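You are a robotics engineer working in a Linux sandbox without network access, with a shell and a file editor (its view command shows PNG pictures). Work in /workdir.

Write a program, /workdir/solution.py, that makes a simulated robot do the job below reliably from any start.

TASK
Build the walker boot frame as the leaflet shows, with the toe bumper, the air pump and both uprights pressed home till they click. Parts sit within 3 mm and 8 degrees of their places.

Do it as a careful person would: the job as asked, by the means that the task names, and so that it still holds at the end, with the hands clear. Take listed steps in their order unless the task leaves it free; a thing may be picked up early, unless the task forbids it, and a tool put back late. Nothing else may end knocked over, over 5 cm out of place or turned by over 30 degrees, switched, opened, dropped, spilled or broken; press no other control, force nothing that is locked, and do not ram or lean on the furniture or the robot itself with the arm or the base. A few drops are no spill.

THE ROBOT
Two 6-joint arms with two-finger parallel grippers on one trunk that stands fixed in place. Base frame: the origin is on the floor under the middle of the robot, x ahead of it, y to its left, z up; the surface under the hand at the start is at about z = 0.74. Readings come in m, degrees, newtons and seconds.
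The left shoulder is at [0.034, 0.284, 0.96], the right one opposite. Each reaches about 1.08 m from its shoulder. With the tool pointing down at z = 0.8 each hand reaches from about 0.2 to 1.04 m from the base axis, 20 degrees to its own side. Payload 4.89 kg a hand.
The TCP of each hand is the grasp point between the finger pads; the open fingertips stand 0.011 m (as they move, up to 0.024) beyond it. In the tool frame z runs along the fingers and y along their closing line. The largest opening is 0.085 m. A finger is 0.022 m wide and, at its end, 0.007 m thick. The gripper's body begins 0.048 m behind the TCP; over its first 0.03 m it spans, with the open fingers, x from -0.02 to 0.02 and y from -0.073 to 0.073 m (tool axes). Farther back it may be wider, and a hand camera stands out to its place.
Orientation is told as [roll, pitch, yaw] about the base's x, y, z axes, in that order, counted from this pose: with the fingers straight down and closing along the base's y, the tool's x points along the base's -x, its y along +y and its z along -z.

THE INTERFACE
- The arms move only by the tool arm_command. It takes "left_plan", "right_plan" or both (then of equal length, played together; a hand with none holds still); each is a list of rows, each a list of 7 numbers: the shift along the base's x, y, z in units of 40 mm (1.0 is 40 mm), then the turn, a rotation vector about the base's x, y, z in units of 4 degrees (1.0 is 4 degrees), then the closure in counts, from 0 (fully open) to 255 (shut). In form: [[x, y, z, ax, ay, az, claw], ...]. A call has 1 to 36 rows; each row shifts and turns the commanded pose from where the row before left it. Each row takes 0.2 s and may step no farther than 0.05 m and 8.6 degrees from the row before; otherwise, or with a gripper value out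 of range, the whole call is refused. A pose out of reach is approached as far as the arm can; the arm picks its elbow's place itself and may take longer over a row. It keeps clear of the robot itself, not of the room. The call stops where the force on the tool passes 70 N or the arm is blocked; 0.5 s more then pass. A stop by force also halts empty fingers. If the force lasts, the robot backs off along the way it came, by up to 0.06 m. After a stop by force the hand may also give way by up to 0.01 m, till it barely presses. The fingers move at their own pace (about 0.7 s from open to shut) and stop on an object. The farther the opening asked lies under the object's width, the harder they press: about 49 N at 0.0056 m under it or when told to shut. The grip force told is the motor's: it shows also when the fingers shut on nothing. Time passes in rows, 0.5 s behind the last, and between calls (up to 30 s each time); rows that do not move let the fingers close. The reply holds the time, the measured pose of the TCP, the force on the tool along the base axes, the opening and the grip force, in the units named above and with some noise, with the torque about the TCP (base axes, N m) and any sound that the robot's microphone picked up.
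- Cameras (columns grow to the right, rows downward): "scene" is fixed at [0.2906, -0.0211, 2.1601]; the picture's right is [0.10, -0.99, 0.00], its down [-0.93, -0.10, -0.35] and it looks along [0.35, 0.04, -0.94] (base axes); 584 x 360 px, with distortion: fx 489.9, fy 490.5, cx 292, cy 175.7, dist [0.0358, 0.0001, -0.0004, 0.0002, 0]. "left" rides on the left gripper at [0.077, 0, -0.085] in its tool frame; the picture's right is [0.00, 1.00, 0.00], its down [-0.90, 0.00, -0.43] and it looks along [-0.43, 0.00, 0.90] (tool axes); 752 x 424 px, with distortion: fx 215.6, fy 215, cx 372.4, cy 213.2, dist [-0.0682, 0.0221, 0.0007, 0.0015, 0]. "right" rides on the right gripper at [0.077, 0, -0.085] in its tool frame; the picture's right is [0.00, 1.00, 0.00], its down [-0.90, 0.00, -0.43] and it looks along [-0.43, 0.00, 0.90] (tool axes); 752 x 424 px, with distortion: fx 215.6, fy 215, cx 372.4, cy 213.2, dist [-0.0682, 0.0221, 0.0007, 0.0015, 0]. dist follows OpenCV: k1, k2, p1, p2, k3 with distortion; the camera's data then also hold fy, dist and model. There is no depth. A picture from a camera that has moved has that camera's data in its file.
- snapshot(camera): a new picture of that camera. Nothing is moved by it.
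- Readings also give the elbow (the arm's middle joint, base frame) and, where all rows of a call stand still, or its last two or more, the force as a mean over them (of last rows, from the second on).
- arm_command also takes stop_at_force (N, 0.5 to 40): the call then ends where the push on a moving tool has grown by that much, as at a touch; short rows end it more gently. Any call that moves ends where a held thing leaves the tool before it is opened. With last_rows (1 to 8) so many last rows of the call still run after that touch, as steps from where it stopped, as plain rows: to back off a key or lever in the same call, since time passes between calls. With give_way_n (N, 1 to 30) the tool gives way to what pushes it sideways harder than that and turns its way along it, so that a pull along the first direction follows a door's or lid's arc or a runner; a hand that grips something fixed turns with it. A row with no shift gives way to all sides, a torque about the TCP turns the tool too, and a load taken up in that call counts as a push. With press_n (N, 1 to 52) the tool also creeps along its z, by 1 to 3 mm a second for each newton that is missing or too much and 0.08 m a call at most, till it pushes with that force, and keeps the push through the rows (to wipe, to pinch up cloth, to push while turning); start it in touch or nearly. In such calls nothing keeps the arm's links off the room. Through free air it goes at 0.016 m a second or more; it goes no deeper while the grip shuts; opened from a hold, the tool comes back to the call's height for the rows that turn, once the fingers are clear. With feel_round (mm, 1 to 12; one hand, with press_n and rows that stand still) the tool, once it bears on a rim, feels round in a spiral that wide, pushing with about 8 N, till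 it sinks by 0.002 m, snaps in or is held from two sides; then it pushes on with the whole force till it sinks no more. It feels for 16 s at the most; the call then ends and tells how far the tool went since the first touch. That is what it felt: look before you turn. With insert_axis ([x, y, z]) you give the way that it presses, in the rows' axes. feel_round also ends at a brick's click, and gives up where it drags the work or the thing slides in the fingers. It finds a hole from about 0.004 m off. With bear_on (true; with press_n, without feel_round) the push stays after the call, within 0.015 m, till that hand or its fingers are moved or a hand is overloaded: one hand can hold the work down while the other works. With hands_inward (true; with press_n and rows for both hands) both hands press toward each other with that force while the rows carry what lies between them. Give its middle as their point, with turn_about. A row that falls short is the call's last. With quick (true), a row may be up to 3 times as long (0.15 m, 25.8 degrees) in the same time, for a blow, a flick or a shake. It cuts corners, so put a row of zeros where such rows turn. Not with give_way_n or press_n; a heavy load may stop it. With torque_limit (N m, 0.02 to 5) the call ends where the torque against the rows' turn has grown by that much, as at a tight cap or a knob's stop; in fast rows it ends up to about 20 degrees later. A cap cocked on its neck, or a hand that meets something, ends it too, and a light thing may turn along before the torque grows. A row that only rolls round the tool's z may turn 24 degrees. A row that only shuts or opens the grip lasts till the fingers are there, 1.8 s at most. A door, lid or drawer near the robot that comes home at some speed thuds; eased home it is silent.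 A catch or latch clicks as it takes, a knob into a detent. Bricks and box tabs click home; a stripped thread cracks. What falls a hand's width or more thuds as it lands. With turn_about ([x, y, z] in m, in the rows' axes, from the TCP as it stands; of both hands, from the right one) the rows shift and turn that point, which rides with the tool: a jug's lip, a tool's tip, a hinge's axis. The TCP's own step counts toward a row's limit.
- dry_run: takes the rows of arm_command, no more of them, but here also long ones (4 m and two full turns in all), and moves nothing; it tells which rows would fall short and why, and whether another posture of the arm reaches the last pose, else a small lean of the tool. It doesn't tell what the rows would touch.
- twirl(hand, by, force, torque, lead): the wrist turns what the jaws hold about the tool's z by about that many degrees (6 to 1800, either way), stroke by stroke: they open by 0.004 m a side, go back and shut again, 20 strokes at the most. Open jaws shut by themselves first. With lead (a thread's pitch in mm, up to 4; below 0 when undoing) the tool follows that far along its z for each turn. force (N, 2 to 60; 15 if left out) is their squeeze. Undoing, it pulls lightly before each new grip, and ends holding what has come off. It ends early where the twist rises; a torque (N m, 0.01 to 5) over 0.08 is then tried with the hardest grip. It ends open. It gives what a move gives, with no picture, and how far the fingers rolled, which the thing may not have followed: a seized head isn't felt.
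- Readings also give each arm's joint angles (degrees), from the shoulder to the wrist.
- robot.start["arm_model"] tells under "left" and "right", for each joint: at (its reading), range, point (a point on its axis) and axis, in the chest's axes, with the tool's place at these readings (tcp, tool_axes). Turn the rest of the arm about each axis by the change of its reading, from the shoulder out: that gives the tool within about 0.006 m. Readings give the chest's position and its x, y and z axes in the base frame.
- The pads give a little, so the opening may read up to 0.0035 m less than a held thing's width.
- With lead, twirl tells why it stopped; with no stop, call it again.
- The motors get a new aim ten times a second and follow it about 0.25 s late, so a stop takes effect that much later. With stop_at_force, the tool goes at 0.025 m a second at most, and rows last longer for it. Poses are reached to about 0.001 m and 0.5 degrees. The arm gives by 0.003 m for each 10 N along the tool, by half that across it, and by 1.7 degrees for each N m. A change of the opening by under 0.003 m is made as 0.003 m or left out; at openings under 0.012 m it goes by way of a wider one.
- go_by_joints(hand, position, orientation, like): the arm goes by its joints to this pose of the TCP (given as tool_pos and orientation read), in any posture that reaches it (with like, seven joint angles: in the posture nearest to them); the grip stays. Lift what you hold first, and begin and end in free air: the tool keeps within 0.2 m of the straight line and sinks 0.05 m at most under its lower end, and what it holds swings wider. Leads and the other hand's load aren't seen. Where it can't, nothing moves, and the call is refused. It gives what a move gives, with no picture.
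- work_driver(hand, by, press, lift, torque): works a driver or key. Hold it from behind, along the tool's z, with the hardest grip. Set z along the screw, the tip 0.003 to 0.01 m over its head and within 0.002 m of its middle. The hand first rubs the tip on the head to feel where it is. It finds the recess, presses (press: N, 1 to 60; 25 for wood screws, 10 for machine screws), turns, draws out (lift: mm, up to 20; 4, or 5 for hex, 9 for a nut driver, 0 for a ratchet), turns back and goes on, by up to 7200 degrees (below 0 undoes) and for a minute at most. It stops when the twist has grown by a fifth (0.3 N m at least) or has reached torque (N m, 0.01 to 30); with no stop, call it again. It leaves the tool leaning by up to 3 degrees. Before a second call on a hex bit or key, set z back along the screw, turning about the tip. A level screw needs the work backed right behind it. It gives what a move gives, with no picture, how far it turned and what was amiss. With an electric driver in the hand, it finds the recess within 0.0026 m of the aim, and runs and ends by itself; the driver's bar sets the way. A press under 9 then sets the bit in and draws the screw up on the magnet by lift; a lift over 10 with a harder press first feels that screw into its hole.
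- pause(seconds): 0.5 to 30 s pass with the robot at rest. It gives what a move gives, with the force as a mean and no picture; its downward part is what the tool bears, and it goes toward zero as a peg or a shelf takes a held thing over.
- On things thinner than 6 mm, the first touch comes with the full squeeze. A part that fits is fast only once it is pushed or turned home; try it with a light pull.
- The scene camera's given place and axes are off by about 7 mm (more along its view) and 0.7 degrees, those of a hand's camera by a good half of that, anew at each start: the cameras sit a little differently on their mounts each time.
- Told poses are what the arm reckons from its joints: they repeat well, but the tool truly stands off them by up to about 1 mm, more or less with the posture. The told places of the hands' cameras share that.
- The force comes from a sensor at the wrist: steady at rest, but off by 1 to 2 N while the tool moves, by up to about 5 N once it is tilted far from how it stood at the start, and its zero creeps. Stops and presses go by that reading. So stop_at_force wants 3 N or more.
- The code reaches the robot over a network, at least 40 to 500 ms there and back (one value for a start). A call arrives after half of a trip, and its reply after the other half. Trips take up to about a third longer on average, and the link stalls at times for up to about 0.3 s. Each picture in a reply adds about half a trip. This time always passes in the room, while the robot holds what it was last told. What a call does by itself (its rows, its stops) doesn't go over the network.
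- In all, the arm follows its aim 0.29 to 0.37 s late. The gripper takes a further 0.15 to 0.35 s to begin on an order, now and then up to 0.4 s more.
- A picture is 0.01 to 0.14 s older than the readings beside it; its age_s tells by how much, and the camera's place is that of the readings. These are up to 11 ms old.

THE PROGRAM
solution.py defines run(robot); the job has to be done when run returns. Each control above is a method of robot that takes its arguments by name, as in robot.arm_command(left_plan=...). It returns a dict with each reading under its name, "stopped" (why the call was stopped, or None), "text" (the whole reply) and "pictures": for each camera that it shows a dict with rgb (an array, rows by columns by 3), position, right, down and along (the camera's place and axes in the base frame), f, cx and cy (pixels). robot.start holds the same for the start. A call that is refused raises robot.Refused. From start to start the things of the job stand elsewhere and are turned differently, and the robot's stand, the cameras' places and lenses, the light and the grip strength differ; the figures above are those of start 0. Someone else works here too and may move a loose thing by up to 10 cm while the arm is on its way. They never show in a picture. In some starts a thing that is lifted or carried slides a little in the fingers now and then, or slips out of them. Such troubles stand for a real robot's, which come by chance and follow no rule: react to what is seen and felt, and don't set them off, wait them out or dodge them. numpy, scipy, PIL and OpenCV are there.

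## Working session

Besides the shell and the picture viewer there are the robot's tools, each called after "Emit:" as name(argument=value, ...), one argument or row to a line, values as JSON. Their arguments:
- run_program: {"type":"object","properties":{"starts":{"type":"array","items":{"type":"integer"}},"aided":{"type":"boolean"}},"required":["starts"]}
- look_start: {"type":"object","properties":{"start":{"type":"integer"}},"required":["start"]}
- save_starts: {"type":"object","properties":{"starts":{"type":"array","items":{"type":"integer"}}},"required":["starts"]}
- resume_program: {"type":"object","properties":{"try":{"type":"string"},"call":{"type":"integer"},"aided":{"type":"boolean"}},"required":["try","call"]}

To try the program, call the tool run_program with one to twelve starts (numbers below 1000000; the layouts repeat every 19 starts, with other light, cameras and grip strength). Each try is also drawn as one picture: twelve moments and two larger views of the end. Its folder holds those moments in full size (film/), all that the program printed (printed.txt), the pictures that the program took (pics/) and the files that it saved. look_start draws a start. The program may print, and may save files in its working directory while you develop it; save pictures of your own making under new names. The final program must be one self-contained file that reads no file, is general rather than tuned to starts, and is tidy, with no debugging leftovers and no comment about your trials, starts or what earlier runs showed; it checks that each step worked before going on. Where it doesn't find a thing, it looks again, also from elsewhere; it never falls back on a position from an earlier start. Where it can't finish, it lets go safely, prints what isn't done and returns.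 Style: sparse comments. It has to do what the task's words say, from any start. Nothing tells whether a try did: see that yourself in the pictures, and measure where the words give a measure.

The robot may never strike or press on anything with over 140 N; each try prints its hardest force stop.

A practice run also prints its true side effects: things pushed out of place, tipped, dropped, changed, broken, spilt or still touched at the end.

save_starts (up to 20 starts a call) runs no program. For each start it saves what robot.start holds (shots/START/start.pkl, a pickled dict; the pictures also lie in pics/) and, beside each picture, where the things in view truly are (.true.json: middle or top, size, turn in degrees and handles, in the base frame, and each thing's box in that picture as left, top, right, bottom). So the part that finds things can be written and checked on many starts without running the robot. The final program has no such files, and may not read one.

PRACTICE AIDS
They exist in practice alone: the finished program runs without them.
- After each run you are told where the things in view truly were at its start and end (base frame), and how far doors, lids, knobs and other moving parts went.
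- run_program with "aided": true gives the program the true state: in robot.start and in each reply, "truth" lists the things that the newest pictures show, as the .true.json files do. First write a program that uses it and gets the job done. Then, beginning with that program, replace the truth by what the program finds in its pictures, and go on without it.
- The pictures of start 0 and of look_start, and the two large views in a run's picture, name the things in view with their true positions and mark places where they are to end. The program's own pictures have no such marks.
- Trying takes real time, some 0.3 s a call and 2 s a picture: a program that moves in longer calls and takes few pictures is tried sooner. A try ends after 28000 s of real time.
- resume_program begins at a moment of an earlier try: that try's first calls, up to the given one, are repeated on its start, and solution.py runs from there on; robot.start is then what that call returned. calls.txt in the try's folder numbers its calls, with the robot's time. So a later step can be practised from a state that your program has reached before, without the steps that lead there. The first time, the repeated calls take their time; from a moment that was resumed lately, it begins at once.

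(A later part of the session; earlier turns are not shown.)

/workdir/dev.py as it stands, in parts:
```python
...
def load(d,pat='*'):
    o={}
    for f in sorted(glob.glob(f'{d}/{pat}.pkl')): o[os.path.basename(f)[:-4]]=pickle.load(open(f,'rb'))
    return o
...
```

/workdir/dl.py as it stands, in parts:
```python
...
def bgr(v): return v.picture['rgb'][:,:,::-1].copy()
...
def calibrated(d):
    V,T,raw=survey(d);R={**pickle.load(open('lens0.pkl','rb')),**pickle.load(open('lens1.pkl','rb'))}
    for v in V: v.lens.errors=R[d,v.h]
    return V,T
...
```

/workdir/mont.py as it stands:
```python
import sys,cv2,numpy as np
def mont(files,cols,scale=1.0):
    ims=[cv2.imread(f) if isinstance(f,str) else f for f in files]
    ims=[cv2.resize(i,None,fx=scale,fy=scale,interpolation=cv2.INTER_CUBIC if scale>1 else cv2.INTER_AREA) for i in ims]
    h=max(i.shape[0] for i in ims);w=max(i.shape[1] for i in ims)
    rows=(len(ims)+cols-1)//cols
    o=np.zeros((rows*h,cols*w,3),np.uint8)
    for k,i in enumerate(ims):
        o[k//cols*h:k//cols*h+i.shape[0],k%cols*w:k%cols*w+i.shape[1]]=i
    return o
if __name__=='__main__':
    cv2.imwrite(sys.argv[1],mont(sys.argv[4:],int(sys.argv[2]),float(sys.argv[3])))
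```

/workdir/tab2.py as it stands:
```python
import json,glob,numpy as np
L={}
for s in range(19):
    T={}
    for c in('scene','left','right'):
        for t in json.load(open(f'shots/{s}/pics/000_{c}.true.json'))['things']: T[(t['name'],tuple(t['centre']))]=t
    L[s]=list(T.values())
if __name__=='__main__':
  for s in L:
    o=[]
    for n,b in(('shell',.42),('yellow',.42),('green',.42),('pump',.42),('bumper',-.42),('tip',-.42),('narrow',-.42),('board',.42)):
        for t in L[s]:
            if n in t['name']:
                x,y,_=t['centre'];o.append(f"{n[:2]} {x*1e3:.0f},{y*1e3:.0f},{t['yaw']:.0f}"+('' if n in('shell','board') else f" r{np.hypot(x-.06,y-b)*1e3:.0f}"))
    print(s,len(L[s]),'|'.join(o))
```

```bash
cd /workdir && cat src/d_arm.py && cat dv_survey.py && cat dl.py
```

```text
# ---------------------------------------------------------------- the arms

FULL_OPEN = 85.1
JOINTS = [0, 1, 3, 4, 5, 6]


def fingertip(opening):
    """How far the fingertips stand beyond the TCP."""
    return np.sqrt(57.5 ** 2 - (opening / 2 - 5.7) ** 2) - 33.0


def finger_boxes(opening):
    tip, inside = fingertip(opening), opening / 2
    boxes = [box((-20, 20), (-30, 30), (-92, -48)), box((-38, 38), (-38, 38), (-165, -92))]
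    for s in (-1, 1):
        boxes += [box((-11, 11), (s * inside, s * (inside + 7)), (tip - 7, tip)),
                  box((-13.5, 13.5), (s * inside, s * (inside + 13.5)), (tip - 41, tip - 7)),
                  box((-20, 20), (s * inside, s * (inside + 31)), (tip - 57, tip - 41)),
                  box((-20, 20), (0, s * max(inside + 31, 62)), (-95, tip - 57))]
    return np.array(boxes)


CAMERA_BOXES = np.array([MOUNT @ box((-30, 30), (-8, 42), (-35, 2)), box((-55, -35), (-25, 25), (-127, -80))])


def gripper_boxes(opening):
    return np.concatenate([finger_boxes(opening), CAMERA_BOXES])


class Arm:
    """One arm with its gripper and camera. Poses are kept in the frame that its camera reports."""

    def __init__(self, rig, name):
        self.rig, self.name = rig, name
        start = rig.reply
        model = start["arm_model"][name]
        chest = frame(np.transpose(start["chest axes"]), np.multiply(start["chest position"], 1000))
        self.rest = np.array(model["at"])[JOINTS]
        self.limits = np.array(model["range"])[JOINTS] + [4, -4]
        self.limits[2, 0] = 14
        self.pivots = carry(chest, np.array(model["point"])[JOINTS] * 1000)
        self.axes = unit(np.array(model["axis"])[JOINTS] @ chest[:3, :3].T)
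        axes = Rotation.from_matrix(np.transpose(model["tool_axes"])).as_matrix()
        self.rest_tool = chest @ frame(axes, np.multiply(model["tcp"], 1000))
        self.lens = Lens()
        self.bias = np.zeros(6)
        self.claw = 0
        self.held = None
        self.see(start["pictures"][name])

    def reading(self, key):
        return np.array(self.rig.reply[f"{self.name}_{key}"])

    @property
    def told(self):
        axes = Rotation.from_euler("xyz", self.reading("orientation"), degrees=True).as_matrix()
        return frame(axes * [-1, 1, -1], self.reading("tool_pos") * 1000)

    @property
    def tool(self):
        return stepped(self.told, self.bias)

    @property
    def joints(self):
        return self.reading("joint angles")[JOINTS]

    @property
    def opening(self):
        return float(self.reading("grip_width")) * 1000

    def see(self, picture):
        view = View(picture, self.lens, finger_boxes(self.opening))
        self.bias = stride(self.told, view.tool)
        return view

    def look(self):
        return self.see(self.rig.robot.snapshot(camera=self.name)["pictures"][self.name])

    def forward(self, joints):
        """The tool's pose, and each joint's pivot and axis."""
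        spins = Rotation.from_rotvec(self.axes * (joints - self.rest)[:, None], degrees=True).as_matrix()
        pose, pivots, axes = np.eye(4), [], []
        for spin, pivot, axis in zip(spins, self.pivots, self.axes):
            pivots.append(carry(pose, pivot))
            axes.append(pose[:3, :3] @ axis)
            pose = pose @ frame(spin, pivot - spin @ pivot)
        return pose @ self.rest_tool, np.array(pivots), np.array(axes)

    def solve(self, goal):
        """The joint angles for a pose of the tool, or None where it is out of reach."""
        joints = self.rest.copy()
        across = self.rest_tool[:3, :3].T @ goal[:3, 0]
        joints[5] += heading(across) * np.sign(self.axes[5] @ self.rest_tool[:3, 2])
        for _ in range(25):
            tool, pivots, axes = self.forward(joints)
            miss = stride(tool, goal) * [1, 1, 1, 5, 5, 5]
            if norm(miss) < 0.2:
                joints[5] = (joints[5] + 180) % 360 - 180
                return joints if abs(joints[5]) < self.limits[5, 1] else None
            slopes = np.r_[np.radians(np.cross(axes, tool[:3, 3] - pivots)).T, 5 * axes.T]
            change = np.linalg.solve(slopes.T @ slopes + 0.01 * np.eye(6), slopes.T @ miss)
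            joints += change / max(1, abs(change).max() / 25)
            joints[:5] = np.clip(joints[:5], *self.limits[:5].T)
        return None

    def body(self, joints, opening=None):
        """Boxes round the forearm, the wrist, the gripper and what it holds."""
        tool, pivots, _ = self.forward(joints)
        links = [bar(pivots[2], pivots[3], 48, 45), bar(pivots[3], pivots[4], 42, 55),
                 bar(pivots[4], pivots[5], 42, 55), bar(pivots[5], carry(tool, -160 * Z), 40, 10)]
        boxes = [links, tool @ gripper_boxes(self.opening if opening is None else opening)]
        if self.held:
            boxes.append(tool @ self.held.grip @ self.held.shape.boxes)
        return np.concatenate(boxes)

    def send(self, strides, **options):
        """Plays rows given in mm and degrees. Returns why they were stopped, or None."""
        rows = [[*(row / [40, 40, 40, 4, 4, 4]).tolist(), self.claw] for row in np.array(strides, float)]
        for first in range(0, len(rows), 36):
            plan = {f"{self.name}_plan": rows[first:first + 36]}
            self.rig.reply = self.rig.robot.arm_command(**plan, **options)
            if self.rig.reply["stopped"]:
                return self.rig.reply["stopped"]
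        return None

    def step(self, by, pace=40.0, **options):
        by = np.r_[by, np.zeros(6 - len(by))]
        count = int(np.ceil(max(norm(by[:3]) / pace, norm(by[3:]) / 8, 1)))
        return self.send([by / count] * count, **options)

    def move(self, goal, pace=40.0, **options):
        return self.step(stride(self.tool, goal), pace, **options)

    def jaws(self, opening):
        self.claw = int(np.clip(round(255 * (1 - opening / FULL_OPEN)), 0, 255))
        self.send(np.zeros((3, 6)))

    def raised(self, pose, height):
        """Joint angles above a pose, drawn in toward the shoulder as far as the reach needs it."""
        inward = unit((self.pivots[0] - pose[:3, 3]) * [1, 1, 0])
        for back in range(0, int(height) + 1, 15):
            joints = self.solve(shift(*(back * inward + height * Z)) @ pose)
            if joints is not None:
                return joints
        return None

    def course(self, stations):
        """Joint angles in small steps from station to station."""
        course = [stations[0]]
        for a, b in zip(stations, stations[1:]):
            poses = [self.forward(joints)[0] for joints in np.linspace(a, b, 7)]
            longest = max(max(np.divide(apart(p, q), (40, 7.5))) for p, q in zip(poses, poses[1:]))
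            course += list(np.linspace(a, b, int(np.ceil(6.01 * longest)) + 1)[1:])
        return course

    def route(self, goal, obstacles):
        """The lowest course to the goal that keeps clear of the obstacles."""
        start, end = self.joints, self.solve(goal)
        if end is None:
            raise Trouble(f"the {self.name} arm cannot reach its goal")
        ends = [(self.forward(joints)[0][:3, 3], gap(self.body(joints), obstacles)) for joints in (start, end)]

        def clear(joints):
            place = self.forward(joints)[0][:3, 3]
            wanted = min(18, *(room - 1 + 0.15 * norm(place - near) for near, room in ends))
            return gap(self.body(joints), obstacles, 20) >= wanted

        low, high = sorted((self.tool[2, 3], goal[2, 3]))
        for level in (low, high, high + 30, high + 60, high + 110, high + 170, high + 240):
            above = [self.raised(pose, level - pose[2, 3]) for pose in (self.tool, goal) if level > pose[2, 3] + 5]
            if all(joints is not None for joints in above):
                course = self.course([start, *above, end])
                halves = [(a + b) / 2 for a, b in zip(course, course[1:])]
                if all(map(clear, course[1:-1] + halves)):
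                    return course
        raise Trouble(f"the {self.name} arm finds no free way")

    def travel(self, goal, obstacles):
        poses = [self.forward(joints)[0] for joints in self.route(goal, obstacles)]
        first, last = stride(poses[0], self.tool), stride(poses[-1], goal)
        poses = [stepped(pose, miss) for pose, miss in zip(poses, np.linspace(first, last, len(poses)))]
        stopped = self.send([stride(a, b) for a, b in zip(poses, poses[1:])])
        if not stopped and apart(self.tool, goal)[0] > 3:
            stopped = self.move(goal)
        if stopped:
            raise Trouble(f"the {self.name} arm was stopped: {stopped}")


import pickle
class Rig:
    def __init__(s,robot): s.robot=robot; s.reply=robot.start
def run(robot):
    rig=Rig(robot); A={h:Arm(rig,h) for h in('left','right')}
    truth={}
    def note(r):
        for t in r.get('truth') or []:
            k=(t['name'],round(t['centre'][0]*50),round(t['centre'][1]*50)); truth[k]=t
    note(robot.start)
    room=np.array([box((620,1300),(-700,700),(600,775)),box((780,1030),(-130,270),(600,840)),box((1060,1300),(-700,700),(600,1000))])
    log=[]
    def obst(h):
        o=A['left' if h=='right' else 'right']; return np.concatenate([room,o.body(o.joints)])
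    def go(h,tag,t,d,opts):
        for side,lean in opts:
            g=viewpoint(np.array(t,float),d,side,lean)
            q=A[h].solve(g)
            if q is None or gap(A[h].body(q),obst(h))<8: continue
            try: A[h].travel(g,obst(h))
            except Trouble as e: print(tag,e); continue
            v=A[h].look(); note(rig.reply)
            log.append(dict(h=h,tag=tag,pic=v.picture,opening=A[h].opening)); return
        pass
    park={'left':hand_pose((560,480,1000),180),'right':hand_pose((560,-480,1000),180)}
    for h in A: A[h].travel(park[h],obst(h))
    L=[(180,l) for l in(0,10,20,30,40)]
    for h,ts in(('left',[(790,410),(960,300),(900,70),(730,150)]),('right',[(770,-310),(940,-260),(760,-80)])):
        for t in ts: go(h,'survey',(*t,740),300,L)
        ins=[t for t in truth.values() if 'insole' in t['name']][0]; c=np.array(ins['centre'])*1000
        opts=[(180,-25),(180,20),(100,0),(60,-25),(0,-30),(-80,0),(-120,20)]
        for o in opts: go(h,'cal',c,190,[o,(o[0]+20,o[1]),(o[0],o[1]-15)])
        for t in list(truth.values()):
            c=np.array(t['centre'])*1000
            if (c[1]>0)==(h=='left') and 'board' not in t['name'] and 'insole' not in t['name']:
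                go(h,'near '+t['name'],c,200 if 'shell' in t['name'] else 170,[(s,l) for l in(0,15,30,45) for s in(100,180)])
        A[h].travel(park[h],obst(h))
    pickle.dump(dict(log=log,truth=list(truth.values())),open('survey.pkl','wb'))
import pickle,glob,numpy as np,cv2,time
from lib import *
from mont import mont
SH=dict(shell=shell_shape(),insole=insole_shape(),green=wedge_shape('green',119.1),yellow=wedge_shape('yellow',92.2),red=wedge_shape('red',66.1),upright=upright_shape(),wide=guide_shape('black',75,39.2),narrow=guide_shape('blue',69,33.2),tip=tip_shape(),bumper=bumper_shape(),pump=pump_shape(),board=board_shape(),leaflet=leaflet_shape())
def kind(n):
    for k in('shell','insole','green','yellow','red','tip','upright','wide','narrow','bumper','pump','board','leaflet'):
        if k in n: return k
def tpose(t):
    k=kind(t['name']);c=np.array(t['centre'])*1000;s=SH[k]
    if k=='upright': return shift(*c)@turn(Z,t['yaw']+90)@shift(-107.5)
    return shift(c[0],c[1],758 if k=='insole' else 740)@turn(Z,t['yaw'])@shift(-s.middle[0]*(k in('insole','green','yellow','red')))
def survey(d):
    D=pickle.load(open(d+'/survey.pkl','rb'));L={h:Lens() for h in('left','right')};V=[]
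    for e in D['log']:
        v=View(e['pic'],L[e['h']],finger_boxes(e['opening']));v.h=e['h'];v.tag=e['tag'];V.append(v)
    return V,[(kind(t['name']),tpose(t)) for t in D['truth'] if kind(t['name'])],D['truth']
RUNS=sorted(f[:-11] for f in glob.glob('runs/*/survey.pkl'))
def bgr(v): return v.picture['rgb'][:,:,::-1].copy()
NONE=np.empty((0,4,4))
def calibrated(d):
    V,T,raw=survey(d);R={**pickle.load(open('lens0.pkl','rb')),**pickle.load(open('lens1.pkl','rb'))}
    for v in V: v.lens.errors=R[d,v.h]
    return V,T
def overlay(v,items,size=440,blockers=NONE,pad=8,dots=True):
    U=np.vstack([v.project(carry(P,s.points)) for s,P in items]);lo=np.clip(U.min(0)-pad,0,[740,412]).astype(int);hi=np.clip(U.max(0)+pad,lo+10,[752,424]).astype(int);k=size/max(hi-lo)
    im=cv2.resize(bgr(v)[lo[1]:hi[1],lo[0]:hi[0]],None,fx=k,fy=k,interpolation=cv2.INTER_CUBIC)
    for s,P in items if dots else []:
        pts,px,n,w=trace(v,s,P,blockers,1.5)
        for u,q,ww in zip(v.project(pts),px,w):
            cv2.circle(im,tuple(np.round((u-lo+.5)*k-.5).astype(int).tolist()),1,(0,0,255) if ww<.4 or norm(u-q)>.8 else (0,255,0),-1)
    return np.ascontiguousarray(im[::-1,::-1])
```

```bash
cd /workdir && python tab2.py | head -60 && ls runs runs/005_start0 | head -60 && python - <<'E'
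import pickle
s=pickle.load(open('shots/0/start.pkl','rb'))
print(s.keys())
print(s['text'][:1500] if 'text' in s else '')
E
```

```text
0 16 sh 902,89,-94|ye 906,406,-115 r846|gr 802,469,-98 r744|pu 1047,268,-98 r999|bu 884,-169,-96 r861|ti 961,-210,-101 r925|ti 932,-364,-125 r874|na 793,-314,-74 r741|na 852,-345,-102 r796|bo 730,42,-91
1 16 sh 904,36,-102|ye 920,418,-128 r860|gr 793,421,-76 r733|pu 819,281,-112 r772|bu 872,-177,-99 r848|ti 993,-251,-121 r948|ti 907,-376,-119 r848|na 820,-289,-81 r771|na 882,-293,-113 r832|bo 710,18,-89
2 16 sh 888,70,-85|ye 1026,404,-54 r966|gr 804,437,-89 r744|pu 958,300,-100 r906|bu 887,-138,-84 r874|ti 985,-232,-55 r944|ti 988,-314,-103 r934|na 828,-346,-85 r772|na 898,-355,-96 r841|bo 721,25,-91
3 16 sh 914,88,-96|ye 935,415,-93 r875|gr 807,406,-105 r747|pu 1084,242,-104 r1039|bu 913,-164,-60 r891|ti 894,-317,-81 r840|ti 880,-394,-122 r820|na 830,-207,-83 r799|na 833,-298,-59 r783|bo 727,19,-93
4 16 sh 915,62,-97|ye 940,441,-114 r880|gr 806,461,-101 r747|pu 926,305,-77 r874|bu 956,-179,-84 r928|ti 872,-214,-82 r838|ti 927,-283,-124 r878|na 756,-332,-101 r702|na 846,-309,-60 r794|bo 739,63,-90
5 16 sh 939,53,-100|ye 966,407,-86 r906|gr 803,413,-111 r743|pu 932,296,-64 r881|bu 897,-185,-75 r869|ti 1013,-281,-84 r963|ti 958,-372,-74 r899|na 831,-298,-101 r781|na 889,-275,-66 r842|bo 710,20,-92
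6 16 sh 912,71,-83|ye 889,452,-98 r830|gr 786,425,-94 r726|pu 1009,292,-108 r958|bu 903,-150,-114 r885|ti 854,-238,-76 r815|ti 905,-295,-107 r854|na 807,-309,-91 r755|na 851,-315,-111 r798|bo 720,22,-93
7 16 sh 912,67,-102|ye 970,420,-92 r910|gr 819,444,-92 r759|pu 963,313,-63 r909|bu 934,-176,-80 r907|ti 954,-256,-93 r909|ti 1000,-371,-117 r941|na 824,-291,-99 r775|na 876,-337,-107 r820|bo 718,19,-93
8 16 sh 903,81,-88|ye 963,438,-70 r903|gr 812,454,-97 r753|pu 843,314,-96 r790|bu 892,-178,-121 r866|ti 907,-270,-83 r860|ti 969,-322,-99 r914|na 777,-279,-114 r731|na 842,-293,-115 r792|bo 710,43,-89
9 16 sh 916,76,-76|ye 916,412,-94 r856|gr 794,416,-83 r734|pu 865,298,-64 r814|bu 950,-180,-63 r922|ti 1013,-297,-106 r961|ti 937,-382,-96 r878|na 814,-333,-72 r759|na 892,-270,-107 r845|bo 714,31,-89
10 16 sh 901,79,-84|ye 969,404,-54 r909|gr 810,470,-98 r752|pu 942,296,-87 r891|bu 867,-208,-121 r834|ti 956,-258,-87 r911|ti 940,-357,-50 r882|na 785,-346,-77 r729|na 891,-337,-92 r835|bo 710,27,-88
11 16 sh 895,81,-91|ye 942,407,-86 r882|gr 805,454,-70 r746|pu 988,288,-80 r937|bu 928,-192,-69 r897|ti 954,-266,-88 r907|ti 958,-390,-96 r899|na 823,-299,-115 r773|na 894,-281,-82 r846|bo 730,63,-87
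12 16 sh 937,58,-95|ye 896,475,-87 r838|gr 788,461,-98 r729|pu 905,326,-96 r850|bu 845,-147,-87 r831|ti 998,-167,-115 r972|ti 962,-340,-83 r906|na 813,-238,-97 r775|na 863,-285,-98 r814|bo 720,36,-90
13 16 sh 871,34,-92|ye 1021,315,-66 r967|gr 799,454,-104 r740|pu 1015,161,-93 r989|bu 869,-177,-94 r845|ti 940,-265,-90 r894|ti 934,-343,-108 r877|na 831,-299,-88 r780|na 891,-262,-112 r846|bo 709,43,-91
14 16 sh 932,47,-82|ye 928,328,-78 r873|gr 787,434,-80 r727|pu 839,290,-103 r790|bu 904,-174,-82 r879|ti 851,-311,-89 r798|ti 952,-266,-125 r905|na 791,-275,-85 r745|na 983,-345,-100 r926|bo 711,61,-86
15 16 sh 927,85,-84|ye 909,411,-101 r849|gr 787,417,-80 r727|pu 966,297,-86 r914|bu 917,-184,-93 r889|ti 996,-210,-103 r959|ti 929,-297,-127 r878|na 809,-305,-103 r758|na 864,-331,-82 r809|bo 721,30,-84
16 16 sh 938,84,-92|ye 975,440,-110 r915|gr 800,406,-73 r740|pu 906,301,-71 r854|bu 870,-149,-121 r854|ti 944,-226,-79 r905|ti 854,-247,-73 r813|na 810,-320,-64 r757|na 861,-350,-83 r804|bo 738,19,-91
17 16 sh 925,34,-94|ye 937,461,-125 r878|gr 784,439,-96 r724|pu 862,296,-78 r812|bu 925,-177,-98 r898|ti 1017,-269,-75 r969|ti 974,-363,-101 r916|na 827,-258,-104 r784|na 880,-315,-102 r827|bo 720,48,-86
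18 16 sh 863,67,-89|ye 936,333,-58 r880|gr 820,439,-90 r760|pu 1036,307,-60 r983|bu 839,-219,-120 r805|ti 933,-273,-65 r885|ti 943,-394,-109 r883|na 820,-346,-100 r764|na 885,-342,-100 r829|bo 702,58,-89
runs:
002_start0
003_start0
004_start0
005_start0
006_start2
007_start2
008_start108
008_start126
008_start204
008_start22
008_start309
008_start37
008_start413
008_start55

runs/005_start0:
bump_a.pkl
bump_b.pkl
bump_c.pkl
bump_d.pkl
bump_own.pkl
bump_u0.pkl
bump_u1.pkl
bump_u2.pkl
bump_u3.pkl
calls.txt
film
film.png
log.pk
pics
printed.txt
pump_a.pkl
pump_b.pkl
pump_c.pkl
pump_d.pkl
pump_own.pkl
pump_u0.pkl
pump_u1.pkl
pump_u2.pkl
pump_u3.pkl
solution.py
tip_a.pkl
tip_b.pkl
tip_c.pkl
tip_d.pkl
tip_own.pkl
tip_u0.pkl
tip_u1.pkl
tip_u2.pkl
tip_u3.pkl
dict_keys(['stopped', 'text', 't', 'left_tool_pos', 'left_orientation', 'left_force', 'left_torque', 'left_grip_width', 'left_grasp_force', 'left_joint angles', 'left_elbow', 'right_tool_pos', 'right_orientation', 'right_force', 'right_torque', 'right_grip_width', 'right_grasp_force', 'right_joint angles', 'right_elbow', 'chest position', 'chest axes', 'pictures', 'arm_model'])
t: 0.0
left_tool_pos: [0.526, 0.1946, 1.087]
left_orientation: [0.0, 0.0, 0.0]
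left_force: [0.0, 0.0, 0.0]
left_torque: [0.0, 0.0, 0.0]
left_grip_width: 0.0851
left_grasp_force: 0.0
left_joint angles: [10.8, 1.6, 0.0, 96.6, 98.2, 90.0, 10.8]
left_elbow: [0.0701, 0.4108, 1.3851]
right_tool_pos: [0.6932, -0.3352, 1.0297]
right_orientation: [0.0, 0.1, 0.0]
right_force: [0.0, 0.0, 0.0]
right_torque: [0.0, 0.0, 0.0]
right_grip_width: 0.0851
right_grasp_force: 0.1
right_joint angles: [-4.4, 19.7, 0.0, 83.3, 102.9, 90.0, -4.4]
right_elbow: [0.203, -0.424, 1.3601]
chest position: [0.0, -0.0001, 0.96]
chest axes: [[1.0, -0.0002, 0.0], [0.0002, 1.0, 0.0], [0.0, 0.0, 1.0]]
```

View /workdir/start0/pics/000_scene.png

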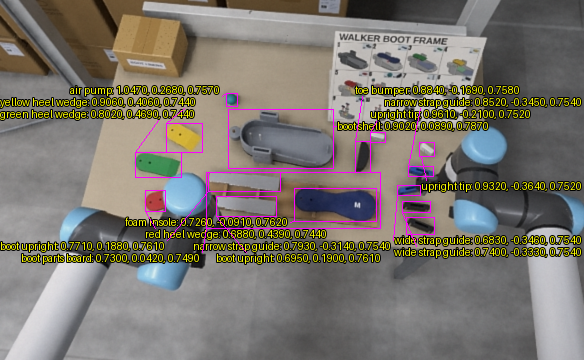

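```bash
cd /workdir && cat mont.py && python - <<'E'
from dl import *
V,T=calibrated('runs/008_start22')
print([(i,v.h,v.tag) for i,v in enumerate(V)])
ims=[bgr(v) for v in V if 'shell' in v.tag][:1]+[bgr(V[3]),bgr(V[0])]+[bgr(v) for v in V if v.h=='right'][:1]
im=np.vstack([np.hstack(ims[:2]),np.hstack(ims[2:4])])
cv2.imwrite('v/a.png',im)
E
```

```text
import sys,cv2,numpy as np
def mont(files,cols,scale=1.0):
    ims=[cv2.imread(f) if isinstance(f,str) else f for f in files]
    ims=[cv2.resize(i,None,fx=scale,fy=scale,interpolation=cv2.INTER_CUBIC if scale>1 else cv2.INTER_AREA) for i in ims]
    h=max(i.shape[0] for i in ims);w=max(i.shape[1] for i in ims)
    rows=(len(ims)+cols-1)//cols
    o=np.zeros((rows*h,cols*w,3),np.uint8)
    for k,i in enumerate(ims):
        o[k//cols*h:k//cols*h+i.shape[0],k%cols*w:k%cols*w+i.shape[1]]=i
    return o
if __name__=='__main__':
    cv2.imwrite(sys.argv[1],mont(sys.argv[4:],int(sys.argv[2]),float(sys.argv[3])))
[(0, 'left', 'survey'), (1, 'left', 'survey'), (2, 'left', 'survey'), (3, 'left', 'survey'), (4, 'left', 'cal'), (5, 'left', 'cal'), (6, 'left', 'cal'), (7, 'left', 'cal'), (8, 'left', 'cal'), (9, 'left', 'cal'), (10, 'left', 'near boot shell'), (11, 'left', 'near green heel wedge'), (12, 'left', 'near yellow heel wedge'), (13, 'left', 'near red heel wedge'), (14, 'left', 'near boot upright'), (15, 'left', 'near boot upright'), (16, 'right', 'survey'), (17, 'right', 'survey'), (18, 'right', 'survey'), (19, 'right', 'cal'), (20, 'right', 'cal'), (21, 'right', 'cal'), (22, 'right', 'cal'), (23, 'right', 'cal'), (24, 'right', 'cal'), (25, 'right', 'near wide strap guide'), (26, 'right', 'near narrow strap guide'), (27, 'right', 'near upright tip'), (28, 'right', 'near wide strap guide'), (29, 'right', 'near narrow strap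 guide'), (30, 'right', 'near upright tip'), (31, 'right', 'near toe bumper')]
```

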